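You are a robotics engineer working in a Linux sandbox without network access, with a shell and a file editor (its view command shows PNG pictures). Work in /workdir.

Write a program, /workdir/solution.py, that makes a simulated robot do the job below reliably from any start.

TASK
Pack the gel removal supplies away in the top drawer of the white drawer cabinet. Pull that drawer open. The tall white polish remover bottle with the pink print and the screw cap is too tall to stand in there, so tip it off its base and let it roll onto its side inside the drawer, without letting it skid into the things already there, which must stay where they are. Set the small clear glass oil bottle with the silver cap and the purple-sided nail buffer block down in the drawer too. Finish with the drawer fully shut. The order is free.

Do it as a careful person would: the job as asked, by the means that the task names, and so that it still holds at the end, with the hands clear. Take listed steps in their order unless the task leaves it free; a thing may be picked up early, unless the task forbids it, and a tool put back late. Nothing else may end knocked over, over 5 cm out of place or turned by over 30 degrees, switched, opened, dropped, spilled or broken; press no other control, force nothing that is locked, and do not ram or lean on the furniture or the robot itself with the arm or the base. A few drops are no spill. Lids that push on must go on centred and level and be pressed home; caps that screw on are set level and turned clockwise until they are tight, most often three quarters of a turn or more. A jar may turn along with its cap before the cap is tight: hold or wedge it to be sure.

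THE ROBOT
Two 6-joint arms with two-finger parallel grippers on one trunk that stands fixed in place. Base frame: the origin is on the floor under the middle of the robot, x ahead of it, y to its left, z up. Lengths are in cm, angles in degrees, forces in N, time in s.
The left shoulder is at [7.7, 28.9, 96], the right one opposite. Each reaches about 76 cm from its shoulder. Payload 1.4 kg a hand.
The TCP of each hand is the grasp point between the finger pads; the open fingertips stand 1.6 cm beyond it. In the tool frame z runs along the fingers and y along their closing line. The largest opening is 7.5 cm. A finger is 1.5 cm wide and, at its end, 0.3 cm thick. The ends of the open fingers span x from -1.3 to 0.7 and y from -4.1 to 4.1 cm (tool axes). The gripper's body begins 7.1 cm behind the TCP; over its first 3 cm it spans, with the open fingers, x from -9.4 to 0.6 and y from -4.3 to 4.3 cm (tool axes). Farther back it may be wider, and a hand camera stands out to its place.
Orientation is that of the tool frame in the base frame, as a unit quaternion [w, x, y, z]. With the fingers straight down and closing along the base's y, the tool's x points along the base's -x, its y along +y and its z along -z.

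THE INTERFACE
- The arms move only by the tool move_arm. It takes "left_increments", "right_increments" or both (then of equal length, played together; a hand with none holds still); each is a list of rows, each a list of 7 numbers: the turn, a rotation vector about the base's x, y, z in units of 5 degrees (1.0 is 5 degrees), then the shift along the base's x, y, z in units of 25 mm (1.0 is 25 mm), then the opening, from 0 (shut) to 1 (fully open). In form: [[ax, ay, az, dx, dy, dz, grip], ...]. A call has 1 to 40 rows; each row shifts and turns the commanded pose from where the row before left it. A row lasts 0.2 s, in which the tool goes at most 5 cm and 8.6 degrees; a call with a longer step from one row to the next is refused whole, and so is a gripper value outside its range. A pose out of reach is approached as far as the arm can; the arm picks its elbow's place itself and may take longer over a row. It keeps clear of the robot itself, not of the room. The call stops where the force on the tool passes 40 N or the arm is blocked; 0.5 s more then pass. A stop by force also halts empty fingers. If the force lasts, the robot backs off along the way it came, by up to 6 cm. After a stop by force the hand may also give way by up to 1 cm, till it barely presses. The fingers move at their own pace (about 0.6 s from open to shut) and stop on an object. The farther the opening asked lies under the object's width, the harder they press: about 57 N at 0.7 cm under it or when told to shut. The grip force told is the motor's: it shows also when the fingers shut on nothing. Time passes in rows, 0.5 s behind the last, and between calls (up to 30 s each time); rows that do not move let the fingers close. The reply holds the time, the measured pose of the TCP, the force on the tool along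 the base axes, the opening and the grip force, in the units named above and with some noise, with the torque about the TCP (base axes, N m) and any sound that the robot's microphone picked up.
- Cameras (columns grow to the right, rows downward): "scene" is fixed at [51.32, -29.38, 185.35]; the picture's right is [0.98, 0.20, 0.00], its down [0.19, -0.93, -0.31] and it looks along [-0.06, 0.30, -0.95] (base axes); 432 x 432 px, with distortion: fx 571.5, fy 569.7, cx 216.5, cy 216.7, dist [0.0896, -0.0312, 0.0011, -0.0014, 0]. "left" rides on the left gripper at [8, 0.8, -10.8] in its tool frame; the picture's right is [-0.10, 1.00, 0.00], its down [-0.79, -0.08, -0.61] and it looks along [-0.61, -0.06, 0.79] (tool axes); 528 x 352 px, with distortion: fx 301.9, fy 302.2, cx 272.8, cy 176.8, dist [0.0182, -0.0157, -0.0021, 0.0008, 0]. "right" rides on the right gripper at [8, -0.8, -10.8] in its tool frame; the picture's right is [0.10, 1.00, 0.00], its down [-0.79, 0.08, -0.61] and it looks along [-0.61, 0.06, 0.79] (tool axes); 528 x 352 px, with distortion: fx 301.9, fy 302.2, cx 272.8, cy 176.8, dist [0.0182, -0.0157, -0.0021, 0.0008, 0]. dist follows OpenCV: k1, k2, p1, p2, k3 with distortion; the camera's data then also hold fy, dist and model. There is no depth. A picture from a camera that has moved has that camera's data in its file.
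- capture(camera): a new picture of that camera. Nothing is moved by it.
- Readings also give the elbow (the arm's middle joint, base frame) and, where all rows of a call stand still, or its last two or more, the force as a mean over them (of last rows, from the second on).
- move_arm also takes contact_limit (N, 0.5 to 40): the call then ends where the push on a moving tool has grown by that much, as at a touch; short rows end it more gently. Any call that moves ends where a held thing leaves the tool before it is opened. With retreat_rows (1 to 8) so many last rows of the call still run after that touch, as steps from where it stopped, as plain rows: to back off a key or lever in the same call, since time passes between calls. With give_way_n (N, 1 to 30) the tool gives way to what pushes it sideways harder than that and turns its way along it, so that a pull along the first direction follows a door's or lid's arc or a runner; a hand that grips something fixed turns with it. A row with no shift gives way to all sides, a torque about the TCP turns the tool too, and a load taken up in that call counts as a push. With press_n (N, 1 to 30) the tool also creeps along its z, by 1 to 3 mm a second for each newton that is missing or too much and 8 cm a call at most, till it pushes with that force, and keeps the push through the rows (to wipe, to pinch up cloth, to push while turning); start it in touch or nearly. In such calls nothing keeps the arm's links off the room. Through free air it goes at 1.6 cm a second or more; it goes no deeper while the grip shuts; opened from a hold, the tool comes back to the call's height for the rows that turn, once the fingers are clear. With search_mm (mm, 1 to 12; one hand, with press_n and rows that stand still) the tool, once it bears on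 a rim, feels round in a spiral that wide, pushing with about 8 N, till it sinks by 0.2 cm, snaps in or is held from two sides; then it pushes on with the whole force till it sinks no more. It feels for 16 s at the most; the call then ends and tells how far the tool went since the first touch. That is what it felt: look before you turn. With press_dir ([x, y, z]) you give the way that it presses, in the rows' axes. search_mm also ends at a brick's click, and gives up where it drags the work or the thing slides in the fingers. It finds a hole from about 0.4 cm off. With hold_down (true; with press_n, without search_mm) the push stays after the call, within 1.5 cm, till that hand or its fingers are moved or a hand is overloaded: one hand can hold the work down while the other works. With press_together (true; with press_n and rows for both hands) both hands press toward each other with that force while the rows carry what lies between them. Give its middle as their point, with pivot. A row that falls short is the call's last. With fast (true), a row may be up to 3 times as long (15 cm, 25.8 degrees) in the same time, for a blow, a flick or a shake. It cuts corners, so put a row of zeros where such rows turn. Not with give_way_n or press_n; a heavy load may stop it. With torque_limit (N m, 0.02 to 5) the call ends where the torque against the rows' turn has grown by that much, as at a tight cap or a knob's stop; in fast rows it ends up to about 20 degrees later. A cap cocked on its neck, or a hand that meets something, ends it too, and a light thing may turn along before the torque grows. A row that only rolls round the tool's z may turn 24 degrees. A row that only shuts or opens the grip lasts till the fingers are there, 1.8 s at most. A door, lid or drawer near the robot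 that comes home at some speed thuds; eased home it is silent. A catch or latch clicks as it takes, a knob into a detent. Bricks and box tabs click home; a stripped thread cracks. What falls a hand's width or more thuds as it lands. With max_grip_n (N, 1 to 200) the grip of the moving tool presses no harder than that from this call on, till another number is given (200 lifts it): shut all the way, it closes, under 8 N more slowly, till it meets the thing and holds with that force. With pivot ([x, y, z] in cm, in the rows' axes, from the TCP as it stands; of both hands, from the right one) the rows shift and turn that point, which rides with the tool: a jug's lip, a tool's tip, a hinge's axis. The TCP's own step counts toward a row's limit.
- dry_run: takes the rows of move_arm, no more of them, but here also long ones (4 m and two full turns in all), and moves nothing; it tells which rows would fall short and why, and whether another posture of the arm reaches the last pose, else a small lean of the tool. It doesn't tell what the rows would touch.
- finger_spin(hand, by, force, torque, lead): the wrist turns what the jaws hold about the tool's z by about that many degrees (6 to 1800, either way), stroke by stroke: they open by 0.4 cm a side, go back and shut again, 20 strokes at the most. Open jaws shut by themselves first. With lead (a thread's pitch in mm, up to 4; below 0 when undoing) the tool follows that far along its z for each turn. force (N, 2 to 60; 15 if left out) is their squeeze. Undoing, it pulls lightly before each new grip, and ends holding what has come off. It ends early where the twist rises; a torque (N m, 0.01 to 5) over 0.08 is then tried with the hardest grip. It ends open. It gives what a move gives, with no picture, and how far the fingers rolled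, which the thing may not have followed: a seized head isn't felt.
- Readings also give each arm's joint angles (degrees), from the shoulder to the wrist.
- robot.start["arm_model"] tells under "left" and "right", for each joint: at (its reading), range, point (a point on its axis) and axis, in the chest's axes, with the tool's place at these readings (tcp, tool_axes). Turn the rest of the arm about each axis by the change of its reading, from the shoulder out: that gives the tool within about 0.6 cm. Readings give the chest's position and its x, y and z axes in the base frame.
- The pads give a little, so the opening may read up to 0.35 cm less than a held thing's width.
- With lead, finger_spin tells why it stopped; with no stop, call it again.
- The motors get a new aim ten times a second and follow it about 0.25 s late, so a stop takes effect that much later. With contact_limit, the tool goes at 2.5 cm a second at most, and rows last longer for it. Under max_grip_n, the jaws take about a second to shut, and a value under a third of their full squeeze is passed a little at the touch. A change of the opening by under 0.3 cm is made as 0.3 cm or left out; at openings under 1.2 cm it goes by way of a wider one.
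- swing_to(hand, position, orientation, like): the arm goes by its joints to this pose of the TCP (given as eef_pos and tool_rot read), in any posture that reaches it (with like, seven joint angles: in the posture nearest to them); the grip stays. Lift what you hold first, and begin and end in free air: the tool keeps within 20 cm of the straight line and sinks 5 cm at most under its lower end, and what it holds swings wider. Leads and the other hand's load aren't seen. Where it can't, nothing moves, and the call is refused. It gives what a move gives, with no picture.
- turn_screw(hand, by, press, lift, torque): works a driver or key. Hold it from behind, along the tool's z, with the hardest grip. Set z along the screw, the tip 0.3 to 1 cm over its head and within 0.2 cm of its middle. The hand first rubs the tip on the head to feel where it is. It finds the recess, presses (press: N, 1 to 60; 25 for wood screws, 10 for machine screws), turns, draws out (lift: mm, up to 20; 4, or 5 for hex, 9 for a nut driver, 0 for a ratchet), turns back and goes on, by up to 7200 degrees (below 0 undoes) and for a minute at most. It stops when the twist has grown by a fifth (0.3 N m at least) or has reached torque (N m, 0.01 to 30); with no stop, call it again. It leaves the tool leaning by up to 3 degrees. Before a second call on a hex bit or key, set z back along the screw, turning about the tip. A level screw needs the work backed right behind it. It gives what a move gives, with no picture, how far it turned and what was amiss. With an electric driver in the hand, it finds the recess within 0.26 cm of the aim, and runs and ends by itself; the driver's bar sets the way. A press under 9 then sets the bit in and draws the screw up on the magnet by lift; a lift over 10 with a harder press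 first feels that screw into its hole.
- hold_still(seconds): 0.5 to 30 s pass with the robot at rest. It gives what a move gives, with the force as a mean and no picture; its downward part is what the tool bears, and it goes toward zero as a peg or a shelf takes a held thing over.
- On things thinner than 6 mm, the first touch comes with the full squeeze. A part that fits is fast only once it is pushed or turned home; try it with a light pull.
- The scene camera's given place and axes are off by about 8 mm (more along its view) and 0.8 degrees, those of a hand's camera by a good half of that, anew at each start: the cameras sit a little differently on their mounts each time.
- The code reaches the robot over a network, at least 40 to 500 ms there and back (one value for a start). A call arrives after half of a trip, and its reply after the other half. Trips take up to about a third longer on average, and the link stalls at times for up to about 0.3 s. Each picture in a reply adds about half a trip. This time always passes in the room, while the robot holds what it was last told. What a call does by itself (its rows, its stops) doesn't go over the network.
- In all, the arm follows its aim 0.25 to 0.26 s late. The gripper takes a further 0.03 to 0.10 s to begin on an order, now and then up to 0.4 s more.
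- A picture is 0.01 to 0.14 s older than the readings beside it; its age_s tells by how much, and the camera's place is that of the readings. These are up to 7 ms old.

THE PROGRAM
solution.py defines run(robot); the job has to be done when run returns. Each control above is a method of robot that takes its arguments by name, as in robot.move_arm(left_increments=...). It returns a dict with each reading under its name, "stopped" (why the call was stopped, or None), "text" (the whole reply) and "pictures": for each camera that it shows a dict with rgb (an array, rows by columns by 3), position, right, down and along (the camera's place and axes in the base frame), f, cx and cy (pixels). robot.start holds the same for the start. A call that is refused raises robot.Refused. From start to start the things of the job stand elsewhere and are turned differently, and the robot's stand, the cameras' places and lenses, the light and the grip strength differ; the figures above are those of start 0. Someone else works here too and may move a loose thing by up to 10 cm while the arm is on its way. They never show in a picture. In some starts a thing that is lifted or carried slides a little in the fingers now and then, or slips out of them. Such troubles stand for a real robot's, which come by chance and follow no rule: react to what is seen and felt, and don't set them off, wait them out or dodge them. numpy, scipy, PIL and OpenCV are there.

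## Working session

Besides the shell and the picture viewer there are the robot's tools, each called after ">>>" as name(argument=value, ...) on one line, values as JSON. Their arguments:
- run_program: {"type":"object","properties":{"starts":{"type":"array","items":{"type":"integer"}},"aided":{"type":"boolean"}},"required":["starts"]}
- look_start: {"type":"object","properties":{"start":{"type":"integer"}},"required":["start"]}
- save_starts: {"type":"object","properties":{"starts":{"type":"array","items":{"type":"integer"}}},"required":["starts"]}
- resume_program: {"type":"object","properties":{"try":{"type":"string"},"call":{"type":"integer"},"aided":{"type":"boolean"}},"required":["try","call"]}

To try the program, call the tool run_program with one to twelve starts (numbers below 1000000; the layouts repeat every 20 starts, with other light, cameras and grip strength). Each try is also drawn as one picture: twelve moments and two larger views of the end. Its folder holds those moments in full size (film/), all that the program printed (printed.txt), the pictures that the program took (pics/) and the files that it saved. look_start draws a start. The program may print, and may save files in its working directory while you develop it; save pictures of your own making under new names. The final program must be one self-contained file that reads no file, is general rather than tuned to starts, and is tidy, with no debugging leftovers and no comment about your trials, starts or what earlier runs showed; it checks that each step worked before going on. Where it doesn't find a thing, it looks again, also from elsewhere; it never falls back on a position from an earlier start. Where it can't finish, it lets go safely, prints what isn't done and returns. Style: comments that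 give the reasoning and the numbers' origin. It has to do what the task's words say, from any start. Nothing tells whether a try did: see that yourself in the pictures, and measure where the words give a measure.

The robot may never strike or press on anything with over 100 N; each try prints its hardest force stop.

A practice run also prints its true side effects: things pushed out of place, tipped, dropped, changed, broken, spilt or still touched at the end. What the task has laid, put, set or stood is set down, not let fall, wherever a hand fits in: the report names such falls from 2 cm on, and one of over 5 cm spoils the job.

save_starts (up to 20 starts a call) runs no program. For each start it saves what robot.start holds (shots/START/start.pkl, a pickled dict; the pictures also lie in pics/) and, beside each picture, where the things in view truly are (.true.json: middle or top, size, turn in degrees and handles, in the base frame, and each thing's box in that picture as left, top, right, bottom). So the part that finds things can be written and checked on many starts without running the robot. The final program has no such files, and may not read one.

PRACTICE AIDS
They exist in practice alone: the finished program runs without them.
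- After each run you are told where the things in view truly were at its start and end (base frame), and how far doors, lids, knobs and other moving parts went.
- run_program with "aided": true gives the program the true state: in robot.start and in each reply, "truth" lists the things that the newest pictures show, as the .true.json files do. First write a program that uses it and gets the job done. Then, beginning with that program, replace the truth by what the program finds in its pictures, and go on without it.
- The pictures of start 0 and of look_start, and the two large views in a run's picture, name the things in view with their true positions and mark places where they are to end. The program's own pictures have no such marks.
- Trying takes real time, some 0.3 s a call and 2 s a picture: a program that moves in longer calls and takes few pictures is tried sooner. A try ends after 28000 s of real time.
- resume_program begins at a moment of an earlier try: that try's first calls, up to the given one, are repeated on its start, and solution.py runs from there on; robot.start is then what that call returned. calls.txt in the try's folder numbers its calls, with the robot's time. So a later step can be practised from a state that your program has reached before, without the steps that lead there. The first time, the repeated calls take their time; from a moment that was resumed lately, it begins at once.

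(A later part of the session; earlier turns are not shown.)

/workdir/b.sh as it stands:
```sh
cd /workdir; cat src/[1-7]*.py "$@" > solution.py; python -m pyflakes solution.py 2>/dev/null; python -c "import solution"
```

```bash
cd /workdir && cat dev/s1.py && OMP_NUM_THREADS=1 python dev/s1.py | tail -40; wc -l src/*
```

```text
import glob,re,numpy as np,sys
np.set_printoptions(precision=2,suppress=True,linewidth=200)
def vec(s): return np.array(s.split(),float)
rows=[]
for f in sorted(glob.glob('runs/0[23]*_start*/log.txt')):
    if f<'runs/025': continue
    looks=[]
    for l in open(f):
        m=re.match(r'\d+ look (\d+) (\w+) at \[(.*?)\] z \[(.*?)\]',l)
        if m: cur=(int(m[1]),m[2],vec(m[3]),vec(m[4]))
        m=re.match(r'\d+ +pol ([\d.]+) ok \[(.*?)\] h ([\d.]+).*sight ([\d.]+) err \[(.*?)\]',l)
        if m: looks.append((cur,float(m[1]),vec(m[2]),float(m[3]),float(m[4]),vec(m[5])))
        m=re.match(r'\d+ fingers \w+ \(0, 20.0\) -> ([\d.]+)',l)
        if m and len(looks)>1:
            a,b=looks[-2:]; z=b[0][3]; h=z*[1,1,0]; t=np.degrees(np.arcsin(np.linalg.norm(h))); h=h/(np.linalg.norm(h)+1e-9)
            rows.append((float(m[1]),f[5:-8],b[0][0],t,b[3],a[1],b[1],a[4],b[4],a[5]@h,b[5]@h,a[5][2],b[5][2]))
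for r in sorted(rows): print('%.2f %s look %d tilt %2.0f h %.0f sc %.2f %.2f sight %.2f %.2f  fwd %5.2f %5.2f  z %5.2f %5.2f'%r)
4.38 034_start71 look 6 tilt 20 h 14 sc 0.67 0.55 sight 0.91 1.00  fwd  0.18  0.32  z -0.25 -0.20
4.38 035_start68 look 6 tilt 30 h 14 sc 0.62 0.57 sight 0.92 0.97  fwd  0.22  0.26  z -0.09  0.03
4.38 035_start71 look 6 tilt 20 h 14 sc 0.66 0.55 sight 0.91 1.00  fwd  0.31  0.22  z -0.32 -0.16
4.38 036_start79 look 6 tilt 30 h 14 sc 0.60 0.53 sight 0.93 0.96  fwd  1.05  0.87  z -0.37 -0.16
4.38 038_start98 look 8 tilt 35 h 14 sc 0.60 0.59 sight 0.87 0.93  fwd  0.13  0.25  z -0.15 -0.08
4.39 025_start33 look 6 tilt 15 h 14 sc 0.70 0.67 sight 1.00 1.00  fwd  0.34  0.23  z -0.12 -0.01
4.39 030_start29 look 12 tilt 25 h 14 sc 0.66 0.59 sight 1.00 1.00  fwd  0.30  0.52  z -0.15 -0.16
4.39 030_start45 look 6 tilt 15 h 14 sc 0.66 0.65 sight 1.00 1.00  fwd  0.32  0.43  z -0.14 -0.10
4.39 032_start29 look 11 tilt 25 h 14 sc 0.62 0.60 sight 0.99 1.00  fwd  0.38  0.51  z -0.10 -0.20
4.39 032_start48 look 6 tilt 30 h 14 sc 0.57 0.55 sight 0.91 0.95  fwd  0.59  0.27  z -0.33 -0.09
4.39 033_start40 look 6 tilt 30 h 14 sc 0.58 0.49 sight 0.91 1.00  fwd  0.05  0.57  z -0.40 -0.30
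4.39 034_start60 look 6 tilt 35 h 14 sc 0.57 0.56 sight 0.89 0.95  fwd -0.08  0.08  z -0.30 -0.08
4.40 030_start28 look 6 tilt 25 h 14 sc 0.65 0.59 sight 0.95 1.00  fwd  0.55  0.51  z -0.03  0.04
4.40 030_start53 look 6 tilt 20 h 14 sc 0.70 0.62 sight 0.95 0.99  fwd  0.11  0.14  z  0.06  0.11
4.40 032_start51 look 11 tilt 20 h 14 sc 0.60 0.56 sight 1.00 1.00  fwd  0.23  0.12  z -0.42 -0.23
4.40 036_start76 look 6 tilt 15 h 14 sc 0.72 0.68 sight 1.00 1.00  fwd  0.24  0.34  z -0.15 -0.11
4.40 036_start83 look 7 tilt 15 h 14 sc 0.69 0.67 sight 1.00 1.00  fwd  0.53  0.46  z -0.48 -0.39
4.40 036_start83 look 10 tilt 15 h 14 sc 0.69 0.66 sight 1.00 1.00  fwd  0.44  0.43  z -0.42 -0.41
4.40 038_start83 look 7 tilt 15 h 14 sc 0.66 0.68 sight 0.93 1.00  fwd  0.42  0.39  z -0.14 -0.21
4.41 033_start46 look 6 tilt 20 h 14 sc 0.61 0.59 sight 0.95 0.98  fwd  0.29  0.11  z -0.22 -0.13
4.41 035_start70 look 6 tilt 30 h 14 sc 0.62 0.59 sight 0.91 0.94  fwd -0.06  0.12  z  0.49  0.49
4.41 038_start57 look 7 tilt 35 h 14 sc 0.47 0.43 sight 0.92 1.00  fwd  0.12  2.36  z  0.02 -0.69
4.42 032_start44 look 6 tilt 25 h 14 sc 0.63 0.55 sight 0.97 1.00  fwd  0.67  0.85  z -0.57 -0.34
4.42 036_start73 look 6 tilt 20 h 14 sc 0.68 0.63 sight 0.95 1.00  fwd  0.33  0.21  z  0.05  0.12
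4.43 036_start74 look 6 tilt 20 h 14 sc 0.71 0.68 sight 0.97 1.00  fwd  0.27  0.28  z  0.04  0.01
4.43 036_start96 look 7 tilt 15 h 14 sc 0.73 0.69 sight 1.00 1.00  fwd  0.31  0.30  z -0.18 -0.07
4.44 033_start51 look 7 tilt 20 h 14 sc 0.69 0.55 sight 1.00 1.00  fwd  0.24  0.35  z -0.33 -0.17
4.44 035_start64 look 6 tilt 25 h 14 sc 0.65 0.56 sight 0.92 0.97  fwd  0.32  0.75  z -0.27 -0.30
4.44 038_start93 look 7 tilt 15 h 14 sc 0.73 0.74 sight 0.94 1.00  fwd  0.35  0.24  z  0.23  0.17
4.45 035_start69 look 11 tilt 20 h 14 sc 0.65 0.56 sight 0.91 0.96  fwd  0.48  0.52  z -0.31 -0.25
4.45 038_start103 look 6 tilt 15 h 14 sc 0.73 0.70 sight 1.00 1.00  fwd  0.22  0.33  z -0.02 -0.14
4.45 038_start97 look 9 tilt 35 h 14 sc 0.66 0.65 sight 1.00 1.00  fwd  0.05  0.07  z -0.12 -0.05
4.46 032_start40 look 6 tilt 40 h 14 sc 0.49 0.58 sight 0.88 0.91  fwd  0.40  0.20  z -0.50 -0.18
4.46 035_start67 look 6 tilt 15 h 14 sc 0.68 0.67 sight 0.99 1.00  fwd  0.47  0.41  z  0.21  0.27
4.47 030_start43 look 6 tilt 15 h 14 sc 0.69 0.59 sight 1.00 1.00  fwd  0.33  0.38  z -0.31 -0.24
4.47 034_start71 look 8 tilt 21 h 14 sc 0.65 0.64 sight 1.00 1.00  fwd  0.54  0.49  z  0.04  0.14
4.47 035_start71 look 8 tilt 20 h 14 sc 0.63 0.65 sight 0.98 1.00  fwd  0.43  0.36  z  0.06  0.15
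4.47 038_start94 look 6 tilt 20 h 14 sc 0.62 0.61 sight 0.99 0.99  fwd  0.45  0.12  z  0.01  0.12
4.48 030_start49 look 11 tilt 20 h 14 sc 0.68 0.56 sight 0.99 1.00  fwd  0.04  0.34  z -0.27 -0.37
4.48 038_start89 look 6 tilt 25 h 14 sc 0.66 0.62 sight 0.89 0.99  fwd  0.11  0.18  z -0.09 -0.16
   86 src/10_geometry.py
   55 src/15_camera.py
  104 src/20_arm.py
  181 src/30_room.py
  299 src/40_body.py
  195 src/50_sight.py
  108 src/52_furniture.py
  100 src/55_find.py
  318 src/60_plans.py
  524 src/70_job.py
 1970 total
```

```bash
cd /workdir && OMP_NUM_THREADS=1 python dev/s1.py | head -30; cat src/70_job.py
```

```text
4.13 032_start57 look 7 tilt 35 h 14 sc 0.49 0.45 sight 0.93 1.00  fwd  0.57  2.14  z -0.14 -0.66
4.16 035_start62 look 6 tilt 25 h 14 sc 0.58 0.50 sight 0.95 1.00  fwd  0.67  2.05  z -0.27 -1.23
4.16 036_start77 look 7 tilt 35 h 14 sc 0.60 0.53 sight 0.92 1.00  fwd -0.07  2.21  z -0.12 -0.58
4.19 032_start46 look 6 tilt 30 h 14 sc 0.61 0.54 sight 0.93 0.92  fwd  1.07  1.36  z -0.36 -0.80
4.19 036_start78 look 8 tilt 35 h 14 sc 0.53 0.51 sight 0.90 0.95  fwd  0.88  1.68  z -0.23 -0.52
4.25 025_start28 look 6 tilt 30 h 14 sc 0.61 0.53 sight 0.96 0.95  fwd  1.32  1.42  z -0.29 -0.59
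4.25 038_start97 look 7 tilt 35 h 14 sc 0.52 0.50 sight 1.00 1.00  fwd  1.60  1.77  z -0.60 -0.49
4.26 032_start41 look 7 tilt 30 h 14 sc 0.56 0.54 sight 0.90 0.95  fwd  0.87  0.81  z -0.69 -0.43
4.27 038_start98 look 6 tilt 35 h 14 sc 0.57 0.59 sight 0.82 0.90  fwd  1.19  0.16  z -0.49 -0.14
4.28 030_start47 look 6 tilt 20 h 14 sc 0.63 0.63 sight 0.93 0.98  fwd  0.62  0.16  z  0.05  0.39
4.29 035_start72 look 10 tilt 40 h 14 sc 0.57 0.57 sight 0.81 0.90  fwd  0.36  0.92  z -0.62 -0.52
4.30 032_start50 look 7 tilt 31 h 14 sc 0.65 0.60 sight 0.98 0.96  fwd  0.12  0.17  z  0.57  0.51
4.31 030_start55 look 11 tilt 30 h 5 sc 0.55 0.48 sight 0.74 0.80  fwd -2.20 -2.16  z  0.31 -0.53
4.31 032_start58 look 7 tilt 40 h 14 sc 0.59 0.59 sight 0.81 0.88  fwd  0.37  0.27  z -0.09 -0.03
4.31 033_start58 look 7 tilt 35 h 14 sc 0.57 0.54 sight 0.87 0.89  fwd  0.76  0.60  z -0.29 -0.07
4.31 034_start29 look 11 tilt 25 h 14 sc 0.66 0.59 sight 1.00 1.00  fwd  0.25  0.43  z -0.23 -0.25
4.32 025_start23 look 7 tilt 10 h 14 sc 0.68 0.69 sight 1.00 1.00  fwd  0.32  0.36  z -0.37 -0.23
4.32 025_start36 look 6 tilt 15 h 14 sc 0.76 0.71 sight 1.00 1.00  fwd  0.21  0.30  z -0.21 -0.20
4.32 034_start63 look 7 tilt 16 h 14 sc 0.69 0.64 sight 1.00 1.00  fwd  0.31  0.38  z -0.33 -0.29
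4.32 035_start75 look 8 tilt 10 h 5 sc 0.53 0.50 sight 0.76 0.80  fwd  0.69  0.36  z -0.58 -0.06
4.32 035_start75 look 10 tilt 30 h 5 sc 0.56 0.51 sight 0.79 0.90  fwd -2.07 -2.08  z  0.24 -0.36
4.32 038_start77 look 7 tilt 29 h 14 sc 0.68 0.65 sight 0.91 0.99  fwd -0.14 -0.07  z  0.05  0.00
4.32 038_start78 look 8 tilt 35 h 14 sc 0.54 0.53 sight 0.88 0.93  fwd  0.59  0.22  z -0.05 -0.11
4.33 033_start29 look 11 tilt 25 h 14 sc 0.66 0.59 sight 0.99 1.00  fwd  0.19  0.40  z -0.17 -0.20
4.33 036_start91 look 8 tilt 20 h 14 sc 0.64 0.46 sight 0.95 0.98  fwd  0.32  0.39  z -0.32 -0.23
4.33 036_start91 look 10 tilt 25 h 14 sc 0.65 0.61 sight 1.00 1.00  fwd  0.37  0.40  z  0.06  0.19
4.33 036_start95 look 9 tilt 30 h 5 sc 0.58 0.52 sight 0.82 0.79  fwd -0.31 -0.20  z -1.22 -1.42
4.34 032_start52 look 7 tilt 35 h 14 sc 0.58 0.57 sight 0.89 0.98  fwd  0.36  1.07  z -0.62 -0.63
4.34 035_start61 look 6 tilt 30 h 14 sc 0.58 0.53 sight 0.96 0.96  fwd  0.84  0.72  z -0.53 -0.34
4.34 035_start65 look 6 tilt  1 h 14 sc 0.54 0.52 sight 1.00 1.00  fwd -0.49 -0.51  z -0.23 -0.25
# --------------------------------------------------------------------------
# The job.
# --------------------------------------------------------------------------

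# Some ten times what each weighs; the buffer is foam.
GRIP_FORCE = {REMOVER: 20.0, OIL: 15.0, BUFFER: 8.0}
OPEN_ENOUGH = 24.0      # the contents take up about 10 cm, and the falling remover needs 14 more
SHUT = 0.5              # the pictures show the shut drawer within 0.2 cm of flush
ASTRAY = 3.0            # two views of one thing differ by less, for all the play in the arms
PUSHES = 3              # tries at pushing the remover over before it is tipped in the fingers
TRIES = 6               # failures at one part of the job before it is given up
# Directions to look in (room's frame): down and ahead, then from either side, then flatter.
SIDES = np.array([(0.2, 0.0, -1.0), (0.2, 0.45, -1.0), (0.2, -0.45, -1.0), (0.8, 0.0, -1.0)])


def patch(us, vs, zs):
    """A lattice of points."""
    return np.stack(grid(us, vs, zs), -1)


def moved_with(p, R, old, new):
    """A pose of the tool on a thing that has turned up elsewhere.  A big change calls for a new plan instead."""
    own = 2 if old.lying else np.abs(old.axes[2]).argmin()
    turned = wrap(bearing(new.axes[:, own]) - bearing(old.axes[:, own]), 360 if old.lying else SYMMETRY[old.name])
    if old.height != new.height or abs(turned) > 15 or np.linalg.norm((new.centre - old.centre)[:2]) > ASTRAY:
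        raise Trouble("it doesn't lie as thought")
    return new.centre + turn(2, turned) @ (p - old.centre), turn(2, turned) @ R


class Job:
    """Works out, again and again, what is to be done next from what has been seen."""

    def __init__(self, robot):
        self.robot = robot
        readings = dict(robot.start)
        left, right = self.hands = [Hand(robot, name, readings) for name in HANDS]
        left.other, right.other = right, left
        self.hand = left                # the one at work
        self.room = None
        self.opened = False             # the drawer is out, and its contents are known
        self.way_back = None            # the hand that drew it out, and its poses from over the handle to the catch
        self.set_down = set()           # what a hand has put in the drawer
        self.pushes = 0                 # tries at pushing the remover over
        self.failures = collections.Counter()

    def choose(self, plan, *details):
        """Give the work to the hand with the cheapest plan; returns that plan's poses."""
        plans = [plan(hand, *details) for hand in self.hands]
        best = np.argmin([cost + 0.3 * (hand is not self.hand) for hand, (cost, _, _) in zip(self.hands, plans)])
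        if not np.isfinite(plans[best][0]):
            raise Trouble("neither arm reaches")
        self.hand = self.hands[best]
        return plans[best][1:]

    # ---- looking

    def look_at(self, points, along, hand=None):
        """A picture of points (room's frame) from about 45 cm; None if no hand gets there."""
        details = self.room.to_base(points), self.room.axes @ along, 45.0
        plans = {h: plan_view(h, *details) for h in ([hand] if hand else self.hands)}
        hand = min(plans, key=lambda h: plans[h][0] + 0.7 * (h is not self.hand))
        cost, p, R = plans[hand]
        if cost > 10:
            return None
        self.hand, hand.opening = hand, FULL_GAP
        hand.travel(p, R)
        return hand.look()

    def look_at_cabinet(self, hand=None, **options):
        """How the cabinet's front shows, from the first side from which it shows well; else None."""
        for aside in np.roll((0.0, 0.3, -0.3), self.failures["opening"] + self.failures["shutting"]):
            view = self.look_at(patch([FRONT_U], (-15, 0, 15), (25, 40, 55, 66)), (0.75, aside, -0.65), hand)
            seen = view and Seen(view, self.room, **options)
            if seen and seen.score > 0.4:       # a fit that is a drawer or an edge off scores less
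                return seen
        return None

    def calibrate(self, hand):
        """The cabinet's front shows how a hand is skewed, and where the cabinet stands."""
        seen = self.look_at_cabinet(hand, about=(FRONT_U, 0, 52), reach=8.0, rolls=(-5, -2.5, 0, 2.5, 5), tilt=2.5)
        if seen:
            p, R = hand.read_pose()
            hand.skew = hand.skew - to_rotvec(seen.turn) @ hand.wrist_axes(p, R)
            self.room.origin[:2] -= (seen.undo(p) - p)[:2]

    def find_furniture(self):
        """Roughly in the scene picture, then closely with each hand's camera."""
        def views():
            yield View(self.robot.start["pictures"]["scene"])
            for hand in self.hands:
                hand.park()
            yield View(self.robot.capture(camera="scene")["pictures"]["scene"])
            for hand in self.hands:
                yield hand.look()

        fits = (find_room(Sight(view, furniture=True)) for view in views())
        room = next((room for room, score in fits if score > 0.3), None)
        if room is None:
            raise Trouble("the cabinet isn't in sight")
        room.missing = dict.fromkeys(SIZE)
        self.room = self.hands[0].room = self.hands[1].room = room
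        for hand in self.hands:
            self.calibrate(hand)

    def spot(self, view, wanted=None):
        """Enter the things that a picture shows.  Returns the wanted one just as it shows there, or None."""
        room, sight, feet, found = self.room, Sight(view), self.room.footing(), {}
        for name in [*room.things, *room.missing]:
            # Someone may have moved it by 10 cm, and the remover's middle goes as far when it falls.
            near = np.linalg.norm((feet - room.things[name].centre)[:, :2], axis=1) < 15 if name in room.things else ...
            thing, score = find_thing(sight, name, feet[near])
            # What merely happens to be in the picture has to show whole, and more surely.
            spare, whole = (0.0, 0.6) if name == wanted else (0.04, 0.9)
            if score > SURE[name] + spare and share_in_sight(view, thing) > whole:
                # A flat line of sight tells the place worse than it is known already.
                if name == wanted or name in room.missing or unit(view.eye - thing.centre)[2] > 0.7:
                    found[name] = thing
        if wanted in found and not self.inside(wanted):
            # A small difference is one between the views, and holds for the neighbours too.
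            shift = (found[wanted].centre - room.things[wanted].centre) * (1, 1, 0)
            for name, thing in room.things.items():
                thing.centre += shift * (np.linalg.norm(shift) < ASTRAY and not self.inside(name))
        for thing in found.values():
            room.note(thing)
        return found.get(wanted)

    def look_in_drawer(self, along, wanted=None, pulls=None):
        """Enter how far the drawer is out and what is in it.  Returns the wanted thing, and where the floor showed."""
        room = self.room
        points = np.r_[patch(np.linspace(FRONT_U - room.pull, 0, 5), (-12, 0, 12), [DRAWER_Z + 3]),
                       patch([2 - room.pull], (-12, 0, 12), [GAP_TOP_Z])]
        if wanted in room.things:
            points = np.r_[points, np.repeat(room.to_room(room.things[wanted].box().corners()), 2, 0)]
        view = self.look_at(points, along)
        if not view:
            return None, False
        seen = Seen(view, room, (-10, 0, GAP_TOP_Z), 2.0, (-1.5, 0, 1.5), pulls)
        if seen.score > 0.35:
            room.pull, view = max(seen.pull, 0.0), seen.righted(view)
        elif pulls is not None:
            return None, False
        thing = self.spot(view, wanted)
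        boxes, shown = find_contents(view, room)
        for box in [] if room.missing else boxes:
            if np.min([b.distance(box.corners()) for b in room.contents] + [np.full(8, np.inf)], 0).max() > 1.5:
                room.contents.append(box)
        return thing, shown

    def check(self, name):
        """See how a thing has come to rest in the drawer."""
        if not any(self.look_in_drawer(along, name)[0] for along in SIDES):
            self.room.lose(name, self.room.things[name].centre)
            raise Trouble("it doesn't show in the drawer")

    def survey(self):
        """Look for what is missing, from one side after another."""
        room = self.room
        # First round where it was; then over the desk in patches that fill a picture, and in the drawer (None).
        last = [near for near in room.missing.values() if near is not None and not room.in_drawer(near)]
        spots = [room.to_room(near)[:2] for near in last] + [(-16, 36), (-16, 54), None, (5, 36), (5, 58)]
        for along, spot in itertools.product(SIDES, spots):
            if not room.missing:
                return
            if spot is not None:
                view = self.look_at(patch((-11, 0, 11), (-11, 0, 11), [DESK_Z + 3]) + (*spot, 0), along + (0.25, 0, 0))
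                if view:
                    self.spot(view)
            elif self.opened:
                self.look_in_drawer(along)
        for name in list(room.missing):
            print(f"The {name} isn't to be found.")
            del room.missing[name]

    # ---- the drawer

    def grip_handle(self, p, R):
        """30 N is enough to hold the bar against the catch, and still lets the fingers turn on it."""
        hand = self.hand
        hand.move(p - HANDLE_CLEAR * R[:, 2], R, within=0.3)
        hand.follow(p, R, 4.0)
        if not 0.5 < hand.fingers(0, 30.0) < 1.9:       # the bar is 1.2 cm thick
            self.leave_handle()
            raise Trouble("the fingers missed the handle")

    def leave_handle(self):
        """Let go and back off.  Returns the pose at which the fingers opened."""
        hand = self.hand
        hand.relax()
        hand.fingers(HANDLE_GAP)
        p, R = hand.pose()
        hand.follow(p - HANDLE_CLEAR * R[:, 2], R, 6.0)
        return p, R

    def open_drawer(self):
        """Steer to the handle by the hand's camera, draw the drawer out, and map its floor."""
        room = self.room
        p, R = self.choose(plan_pull)
        hand, inwards = self.hand, room.axes[:, 0]
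        hand.opening = HANDLE_GAP
        hand.travel(p[0], R[0])
        seen = Seen(hand.look(), room, (-room.pull, 0, HANDLE_Z), 3.0, (-2, 0, 2))
        if seen.score < 0.22 or np.linalg.norm(seen.shift) > ASTRAY:
            hand.shun(p[0], R[0])
            if not room.pull:
                self.calibrate(hand)
            raise Trouble("the handle doesn't show where it should")
        room.origin[:2] += seen.shift[:2]
        p = p + seen.shift
        self.grip_handle(p[1], R[1])
        freed = hand.creep(-inwards, lambda: (p[1] - hand.pose()[0]) @ inwards > CATCH + 1.0)
        if freed and not hand.follow(p[3:], R[3:], 7.0):
            # The runners' drag keeps the soft arm short of its aim; that is made up once.
            lag = (hand.pose()[0] - p[-1]) @ inwards
            if lag > 0.7:
                hand.follow(p[-1], R[-1], 4.0, strain=-min(lag, 2.0) * inwards)
        slipped = hand.read("finger_gap") < 0.5
        there, axes = self.leave_handle()
        out = -room.to_room(there)[0]
        if out < CATCH:
            hand.shun(p[1], R[1])
            raise Trouble("the drawer didn't come")
        room.slide(out)
        hand.withdraw(5.0)
        # The way back ends short of the catch, with the tool as it was turned for the shut drawer.
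        back = [i for i in range(len(p) - 1, 2, -1) if (p[i] - there) @ inwards > 2.0]
        p_back, R_back = np.r_[[hand.pose()[0], there], p[back + [2]]], np.r_[[axes, axes], R[back + [1]]]
        self.way_back = None if slipped else (hand, p_back, R_back)

        # Look from more sides till nearly all of the floor that is out has been seen.
        shown, pulls = False, np.arange(0, 42, 0.8) if slipped else room.pull + np.arange(-4, 4.1, 0.8)
        for along in SIDES:
            shown = shown | self.look_in_drawer(along, pulls=None if np.any(shown) else pulls)[1]
            if np.any(shown) and shown[:int((room.pull - 4) / FLOOR_CELL)].mean() > 0.85:
                break
        if not np.any(shown) or room.pull < (OPEN_ENOUGH if self.failures["opening"] else -room.to_room(p[-1])[0] - 3):
            raise Trouble("the drawer doesn't show as open")
        self.opened = True

    def guide_in(self):
        """Take the drawer back by its handle, the way it came.  Returns how far out the hand has left it."""
        hand, p, R = self.way_back
        self.hand, self.way_back, hand.opening = hand, None, HANDLE_GAP
        hand.travel(p[0], R[0])
        self.grip_handle(p[1], R[1])
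        if not hand.follow(p[2:], R[2:], 6.0):
            hand.creep(self.room.axes[:, 0], lambda: "click" in hand.heard)
        return -self.room.to_room(self.leave_handle()[0])[0]

    def push_in(self):
        """Push the drawer in by its front.  Returns how far out the hand has left it."""
        p, R = self.choose(plan_push)
        hand, inwards = self.hand, self.room.axes[:, 0]
        hand.fingers(0, 10.0)
        hand.travel(p[0], R[0])
        hand.move(p[1], R[1], within=0.5)
        if not hand.follow(p[2:], R[2:], 5.0):
            hand.creep(inwards, lambda: "click" in hand.heard)
        p, R = hand.pose()
        hand.follow(p - 4.0 * inwards + 2.0 * UP, R, 8.0)
        return FRONT_U - self.room.to_room(p + R @ (-0.3, 0, FINGERTIP))[0]

    def shut_drawer(self):
        """The catch snaps a loose drawer home and jolts what is in it, so the handle is held if it can be."""
        room = self.room
        for hand in self.hands:
            hand.heard = ""
        out = self.guide_in() if self.way_back else self.push_in()
        clicked = "click" in self.hand.heard
        room.slide(0.0 if clicked else max(0.0, out))
        self.hand.withdraw(5.0)
        seen = room.pull < 4 and self.look_at_cabinet(about=(0, 0, HANDLE_Z), reach=3.0, rolls=(-2, 0, 2),
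                                                      pulls=np.arange(0, 4.1, 0.5))
        # The catch clicks as it takes; only a plain gap in the picture counts against that.
        if seen and (not clicked or seen.pull > CATCH):
            room.slide(seen.pull)
        if room.pull > SHUT:
            raise Trouble("the drawer is still out")

    # ---- the things

    def home_in(self, name, planned, p, R):
        """Look at a thing from close by.  Returns a planned pose of the tool as moved with it."""
        thing = self.spot(self.hand.look(), name)
        if thing is None:
            self.room.lose(name, planned.centre)
            self.hand.shun(p, R)
            raise Trouble("it isn't where it was")
        return moved_with(p, R, planned, thing)

    def close_on(self, name, width):
        """Shut the fingers and tell by their gap whether they hold the thing; if not, they end open."""
        hand = self.hand
        # The buffer's foam gives by a quarter, and the oil's cap is half its width.  Pads and remover give by
        # 0.5 cm; with less of a gap, it is held off its middle and could be squeezed out.  That limit
        # eases with each failure, in case the pads are softer.
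        least = width - 0.53 - 0.1 * self.failures[name] if name == REMOVER else 0.62 * width
        for _ in range(3):
            opening, gap = hand.opening, hand.fingers(0, GRIP_FORCE[name])
            if least < gap < width + 0.7:
                return True
            hand.fingers(opening)
            if gap < width:
                break
            # A fingertip has caught on something, such as the desk's edge.
            hand.move(hand.pose()[0] + 0.35 * UP, within=0.15)
        return False

    def close_in(self, carry, name):
        """Steer by the hand's camera, in two looks, to just short of a grip.  Returns the grip's pose."""
        hand, planned, p, R = carry.hand, copy.deepcopy(self.room.things[name]), carry.p, carry.R
        hand.opening = FULL_GAP
        hand.travel(p - STAND_OFF * R[:, 2], R)
        for second, back in enumerate((4.0, 3.0)):
            before, (p, R) = p, self.home_in(name, planned, carry.p, carry.R)
            if second and name == REMOVER:
                # From so close its base may be out of the picture.  A fit to its label instead
                # puts it too far away, never too near, so the nearer of the two ranges counts.
                sight = unit(R @ (STAND_OFF * UP - hand.camera.eye))
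                p = p - max((p - before) @ sight, 0) * sight
            hand.opening = open_for(carry.width, 3.5)
            # The hand may think itself a little too high or low; the plans go by the desk's true height.
            way = [*p[:2], carry.p[2]] - np.array([[0.0], [3.0]]) * R[:, 2]
            if hand.quality(way, R[None], hand.opening, without=[name], graze=True).min() < 0.3:
                hand.shun(carry.p, carry.R)
                raise Trouble("the planned grip can't be taken where it lies")
            hand.move(p - back * R[:, 2], R, within=0.3)
        return p, R

    def pick(self, carry, name):
        """Grip a thing and lift it.  The flat buffer is taken with the fingertips felt down to the desk."""
        room, hand = self.room, carry.hand
        p, R = self.close_in(carry, name)
        if name == BUFFER:
            hand.touch_down(p, R)
            hand.follow(hand.pose()[0] - 0.25 * UP, R, 3.0)
        else:
            hand.follow(p, R, 4.0)
        if not self.close_on(name, carry.width):
            hand.shun(p, R)
            raise Trouble("the fingers didn't close on it")
        thing = room.things.pop(name)
        thing.centre[2] += p[2] - carry.p[2]
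        centre, axes = in_tool(thing, *hand.pose())
        hand.load, hand.unloaded = (name, centre * (1, 0, 1), axes), hand.slack
        hand.width = hand.read("finger_gap")
        self.set_down.discard(name)
        hand.withdraw(5.0)
        self.still_held()

    def still_held(self):
        """Fingers that have shut by more than the pads give have lost the thing."""
        hand = self.hand
        if hand.read("finger_gap") < hand.width - 0.6:
            self.room.lose(hand.load[0], hand.held().centre)
            hand.load, hand.slack = None, hand.unloaded
            raise Trouble("it slipped out of the fingers")

    def put(self, places):
        """Set what is held down at the best of some places, feeling for the ground."""
        hand = self.hand
        p, R, cost = put_poses(hand, places, *hand.load[1:], hand.width + 0.4)
        if not np.isfinite(cost).any():
            raise Trouble("there is no place for it within reach")
        p, R = p[cost.argmin()], R[cost.argmin()]
        hand.travel(p + 9.0 * UP, R)
        hand.move(p + 3.0 * UP, R, speed=6.0)
        self.still_held()
        hand.touch_down(p, R)
        self.still_held()
        self.let_go()

    def let_go(self):
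        """Open only a little wider than the thing, so that the fingers touch no neighbour."""
        hand = self.hand
        thing = hand.held()
        self.room.note(thing)
        if self.room.in_drawer(thing.centre):
            self.set_down.add(thing.name)
        hand.load, hand.slack = None, hand.unloaded
        hand.relax()
        hand.fingers(open_for(hand.width, 2.4))
        hand.withdraw()

    def carry(self, name, carry):
        """Pick and put.  A remover that is still to be tipped is checked when the hand comes back to it."""
        self.hand = carry.hand
        self.pick(carry, name)
        self.put(carry.places)
        if name in self.set_down and not self.to_be_tipped(name):
            self.check(name)

    def tip(self):
        """Push the remover over, by its cap, where it stands in the drawer."""
        room = self.room
        self.pushes += 1
        p, R = self.choose(plan_tip)
        hand = self.hand
        hand.opening = FULL_GAP
        hand.travel(p[0], R[0])
        p = p + self.home_in(REMOVER, copy.deepcopy(room.things[REMOVER]), p[0], R[0])[0] - p[0]
        hand.fingers(FORK_GAP)
        hand.move(p[1], R[1], within=0.3)
        hand.follow(p[2:], R[2:], 3.0)
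        hand.move(p[0], R[0])
        self.check(REMOVER)
        if not room.things[REMOVER].lying:
            raise Trouble("it still stands")

    # ---- what comes next

    def inside(self, name):
        return name in self.room.things and self.room.in_drawer(self.room.things[name].centre)

    def packed(self, name):
        """The remover has to lie, and the oil to stand, for it might leak."""
        return name in self.set_down and self.inside(name) and self.room.things[name].lying == (name == REMOVER)

    def to_be_tipped(self, name):
        """Whether this is the remover, and it stands in the drawer with room to fall."""
        if name != REMOVER or name not in self.set_down or not self.inside(name) or self.pushes >= PUSHES:
            return False
        thing = self.room.things[name]
        return thing.axes[2, 2] > 0.95 and room_to_fall(self.room, thing.centre - UP * thing.height / 2) > 0.3

    def plan_for(self, name):
        """The remover is stood up, to be pushed over.  Failing that, it is let go leaning past its balance, or laid."""
        for lean in (0, 35, 90)[int(self.pushes >= PUSHES):] if name == REMOVER else (0,):
            carry = plan_carry(self.hands, self.room.things[name], drawer_places(self.room, name, lean))
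            if carry.hand:
                break
        return carry

    def next_step(self):
        """What the next step is about, and the step; None when nothing more can be done before shutting."""
        room = self.room
        if room.missing:
            return "looking", self.survey
        if not self.opened:
            return "opening", self.open_drawer
        todo = [name for name in SIZE if name in room.things and not self.packed(name) and self.failures[name] < TRIES]
        if REMOVER in todo and self.to_be_tipped(REMOVER):
            return REMOVER, self.tip
        # The remover goes first, while it has room to fall; of the others, the one that is easier to get at.
        for names in [n for n in todo if n == REMOVER], [n for n in todo if n != REMOVER]:
            plans = {name: self.plan_for(name) for name in names}
            name = min(names, key=lambda n: plans[n].cost + (n == OIL), default=None)
            if name and plans[name].hand:
                return name, lambda: self.carry(name, plans[name])
        return None

    def attempt(self, about, step):
        """Take a step; if it fails, say why and get the hand free."""
        try:
            step()
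            return True
        except Trouble as trouble:
            print(f"{about}: {trouble}")
            self.failures[about] += 1
            self.get_free()
            return False

    def get_free(self):
        """Back away, and put down what is held: on the desk, in the drawer, or else on whatever lies below."""
        hand = self.hand
        hand.withdraw(6.0)
        for make, lean in (desk_places, 0), (drawer_places, 0), (desk_places, 90), (None, 0):
            if hand.load:
                try:
                    self.still_held()
                    if make:
                        self.put(make(self.room, hand.load[0], lean))
                    else:
                        self.lower_here()
                except Trouble:
                    hand.withdraw(6.0)

    def lower_here(self):
        """Set what is held straight down, if there is bare ground under all of it."""
        room, hand, thing = self.room, self.hand, self.hand.held()
        p, R = hand.pose()
        for support in room.supports()[::2]:
            foot = np.r_[thing.centre[:2], support.centre[2] + support.half[2]]
            rim = foot + (thing.box().corners() - thing.centre) * (1.3, 1.3, 0)
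            if support.distance(rim).max() < 0.1 and footroom(room, thing.name, foot) > 0:
                hand.touch_down(p + foot + UP * thing.height / 2 - thing.centre, R)
                return self.let_go()

    def work(self):
        """The whole job, as far as it can be done."""
        while not self.attempt("finding the cabinet", self.find_furniture):
            if self.failures["finding the cabinet"] >= 2:
                return
        # Each thing may need some carries, but the job has to end even if they lead nowhere.
        for _ in range(40):
            step = self.next_step()
            if step is None or self.failures[step[0]] >= TRIES or self.hand.load:
                break
            self.attempt(*step)
        for _ in range(3):
            # A standing remover would be knocked over by the cabinet's rail.
            blocked = self.hand.load or self.inside(REMOVER) and not self.room.things[REMOVER].lying
            if self.room.pull > SHUT and not blocked:
                self.attempt("shutting", self.shut_drawer)

    def leave(self):
        """Park both arms, the one that worked last first."""
        for hand in self.hand, self.hand.other:
            self.hand = hand
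            if not self.attempt("parking", hand.park):
                self.attempt("parking", hand.park)

    def undone(self):
        if self.room is None:
            return ["the cabinet wasn't found, so nothing is packed"]
        left = [f"the {name} isn't packed as it should be" for name in SIZE if not self.packed(name)]
        return left + ["the drawer isn't shut"] * bool(self.room.pull > SHUT)


def run(robot):
    job = Job(robot)
    job.work()
    job.leave()
    undone = job.undone()
    print("Not done: " + "; ".join(undone) + "." if undone else "All three things are in the drawer, and it is shut.")
```

```bash
cd /workdir && for s in 97 98; do echo "#### $s"; cut -c1-200 runs/038_start$s/log.txt | sed 's/{.*//' | awk '$1>=70 && $1<=150' | grep -v '^[0-9]* *move_arm' | head -70; done
```

```text
#### 97
77 fingers right (3.6,) -> 3.57 at [-36.76  -0.34  60.89] slack [-0.03 -0.01 -0.07]
84 look 5 right at [-26.19  -6.41  91.27] z [-0.01 -0.   -1.  ]
84   seen 0.60 [-0.39 -0.58 -0.34] [-0.47 -0.35 -0.19] pull 36.1 true handle [-36.08  -0.9   60.7 ] 36.23
84   contents [(array([-19.01,  -6.71]), array([4.23, 3.41])), (array([-22.58,   4.29]), array([10.44,  4.5 ])), (array([-23.91,  -6.71]), array([3.3 , 4.24]))]
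84 == done opening cpu 6 pull 36.1 
84 plan polish remover bottle cost 0.6 ('left', array([ 0.15,  0.55, -0.82]), np.float64(4.8), 'lean', 0.0, 'z', 63)
84 planned in 0.4
84 == polish remover bottle
96 look 6 left at [-19.96  39.99  91.26] z [ 0.14  0.56 -0.82]
96    oil 0.25 no [-15.7   47.33  77.81] h 3.5 yaw -14 sight 1.00 err [ 1.11 -4.08 -1.79] tilt 0
96    pol 0.52 ok [-17.58  46.86  82.15] h 13.6 yaw 2 sight 1.00 err [ 0.62  1.49 -0.6 ] tilt 0
100 look 7 left at [-17.96  44.56  86.66] z [ 0.15  0.55 -0.82]
100    pol 0.50 ok [-17.54  47.03  82.26] h 13.6 yaw -2 sight 1.00 err [ 0.67  1.65 -0.49] tilt 0
109 fingers left (0, 20.0) -> 4.25 at [-17.51  47.    83.67] slack [0.01 0.03 0.13]
111 fingers left (7.5,) -> 7.51 at [-17.4   46.96  83.73] slack [0.01 0.03 0.13]
111 PRINT polish remover bottle: the fingers didn't close on it
113 == FAILED polish remover bottle cpu 3 pull 36.1 
113 plan polish remover bottle cost 0.9 ('left', array([ 0.15, -0.55, -0.82]), np.float64(4.8), 'lean', 0.0, 'z', 63)
113 planned in 0.3
113 == polish remover bottle
120 look 8 left at [-19.12  52.07  91.23] z [ 0.15 -0.55 -0.82]
120    oil 0.40 ok [-16.82  51.75  79.87] h 7.2 yaw -0 sight 0.61 err [0.08 0.36 0.27] tilt 0
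120    nai 0.67 ok [-10.18  37.49  76.33] h 1.3 yaw 15 sight 1.00 err [ 0.14 -0.62 -0.27] tilt 0
120    pol 0.66 ok [-18.12  45.32  82.63] h 13.6 yaw -0 sight 1.00 err [ 0.06 -0.04 -0.12] tilt 0
124 look 9 left at [-18.74  47.43  87.06] z [ 0.15 -0.56 -0.82]
124    oil 0.36 ok [-16.42  50.9   79.28] h 7.2 yaw -5 sight 0.53 err [ 0.46 -0.49 -0.32] tilt 0
124    nai 0.63 ok [-10.11  37.48  76.41] h 1.3 yaw 15 sight 1.00 err [ 0.22 -0.63 -0.19] tilt 0
124    pol 0.65 ok [-18.12  45.3   82.7 ] h 13.6 yaw -2 sight 1.00 err [ 0.06 -0.06 -0.05] tilt 0
134 fingers left (0, 20.0) -> 4.45 at [-18.28  45.26  83.56] slack [ 0.04 -0.07  0.11]
147 touched [ 0.2  -0.34  0.24] F [-5.3, 5.1, 3.3]
150 fingers left (6.85,) -> 6.83 at [-13.41   7.23  64.45] slack [ 0.04 -0.07  0.11]
#### 98
73 look 4 right at [-23.95   1.48  92.45] z [-0.13  0.13 -0.98]
73   seen 0.55 [-0.17  0.23  0.08] [-0.34  1.83 -0.74] pull 36.3 true handle [-36.14   0.61  60.7 ] 36.25
73   contents [(array([-19.07,  -6.19]), array([4.41, 3.29])), (array([-22.75,   4.03]), array([10.12,  4.25])), (array([-23.96,  -6.12]), array([4.15, 3.15]))]
73 == done opening cpu 5 pull 36.3 
73 plan polish remover bottle cost 0.6 ('left', array([ 0.55, -0.15, -0.82]), np.float64(4.8), 'lean', 0.0, 'z', 63)
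73 planned in 0.2
73 == polish remover bottle
81 look 5 left at [-7.78 59.48 91.29] z [ 0.55 -0.15 -0.82]
81    pol 0.57 ok [-3.97 57.36 82.26] h 13.6 yaw -10 sight 0.82 err [ 1.13 -0.38 -0.49] tilt 0
81    nai 0.29 no [-2.54 58.25 77.39] h 1.3 yaw -13 sight 0.71 err [11.37  9.98  0.79] tilt 0
84 look 6 left at [-6.32 57.98 86.91] z [ 0.55 -0.15 -0.82]
84    pol 0.59 ok [-4.98 57.55 82.61] h 13.6 yaw -1 sight 0.90 err [ 0.12 -0.18 -0.14] tilt 0
93 fingers left (0, 20.0) -> 4.27 at [-4.71 57.5  83.92] slack [ 0.08 -0.06  0.04]
95 fingers left (7.5,) -> 7.48 at [-4.71 57.55 83.94] slack [ 0.08 -0.06  0.04]
95 PRINT polish remover bottle: the fingers didn't close on it
98 == FAILED polish remover bottle cpu 3 pull 36.3 
98 plan polish remover bottle cost 0.6 ('left', array([ 0.5 , -0.29, -0.82]), np.float64(4.8), 'lean', 0.0, 'z', 63)
98 planned in 0.2
98 == polish remover bottle
103 look 7 left at [-9.65 60.11 91.48] z [ 0.5  -0.28 -0.82]
103    pol 0.60 ok [-4.93 57.76 82.6 ] h 13.6 yaw -1 sight 0.87 err [ 0.17  0.03 -0.15] tilt 0
107 look 8 left at [-6.98 58.66 87.09] z [ 0.5  -0.29 -0.82]
107    pol 0.59 ok [-4.94 57.5  82.67] h 13.6 yaw 1 sight 0.93 err [ 0.16 -0.23 -0.08] tilt 0
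107    nai 0.38 ok [-13.67  47.88  76.01] h 1.3 yaw 104 sight 0.42 err [ 0.1  -0.23 -0.59] tilt 0
114 fingers left (0, 20.0) -> 4.38 at [-4.73 57.62 83.92] slack [ 0.16  0.07 -0.05]
131 touched [ 0.56 -0.22  0.04] F [-0.1, 0.8, 1.0]
134 fingers left (6.779999999999999,) -> 6.78 at [-13.26   7.21  64.66] slack [ 0.16  0.07 -0.05]
137 == done polish remover bottle cpu 4 pull 36.3 
137 planned in 0.0
137 == polish remover bottle
146 look 9 right at [-20.66   7.3   73.09] z [ 0.38  0.   -0.93]
146   PUT pol left meant [-13.25   7.27  63.39] in err [ 0.38 -0.14  0.04] tilt 0
146    pol 0.66 ok [-13.81   7.64  63.59] h 13.6 yaw -4 sight 1.00 err [-0.18  0.23  0.24] tilt 0
150 fingers right (1.7,) -> 1.72 at [-20.62   7.42  73.06] slack [ 0.02 -0.08  0.02]
```

```bash
cd /workdir && sh b.sh dev/trace.py && tail -5 solution.py
```

```text
def _crept(r, dt, h, way, done): _log('crept', r, _J.pop('steps', None))
_wrap(Hand, 'creep', before=lambda *a: _J.update(steps=[]), after=_crept)
def _step(r, dt, h, *a, **k):
    if 'steps' in _J: _J['steps'].append('%.1f/%.0f/%s%s' % (_rr(h.pose()[0])[0], np.linalg.norm(h.read('contact_force')), next((x['now'] for x in h.readings.get('truth') or [] if x['name'] == 'top drawer'), '?'), '!' * ('click' in h.readings['text'])))
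_wrap(Hand, 'send', after=_step)
```

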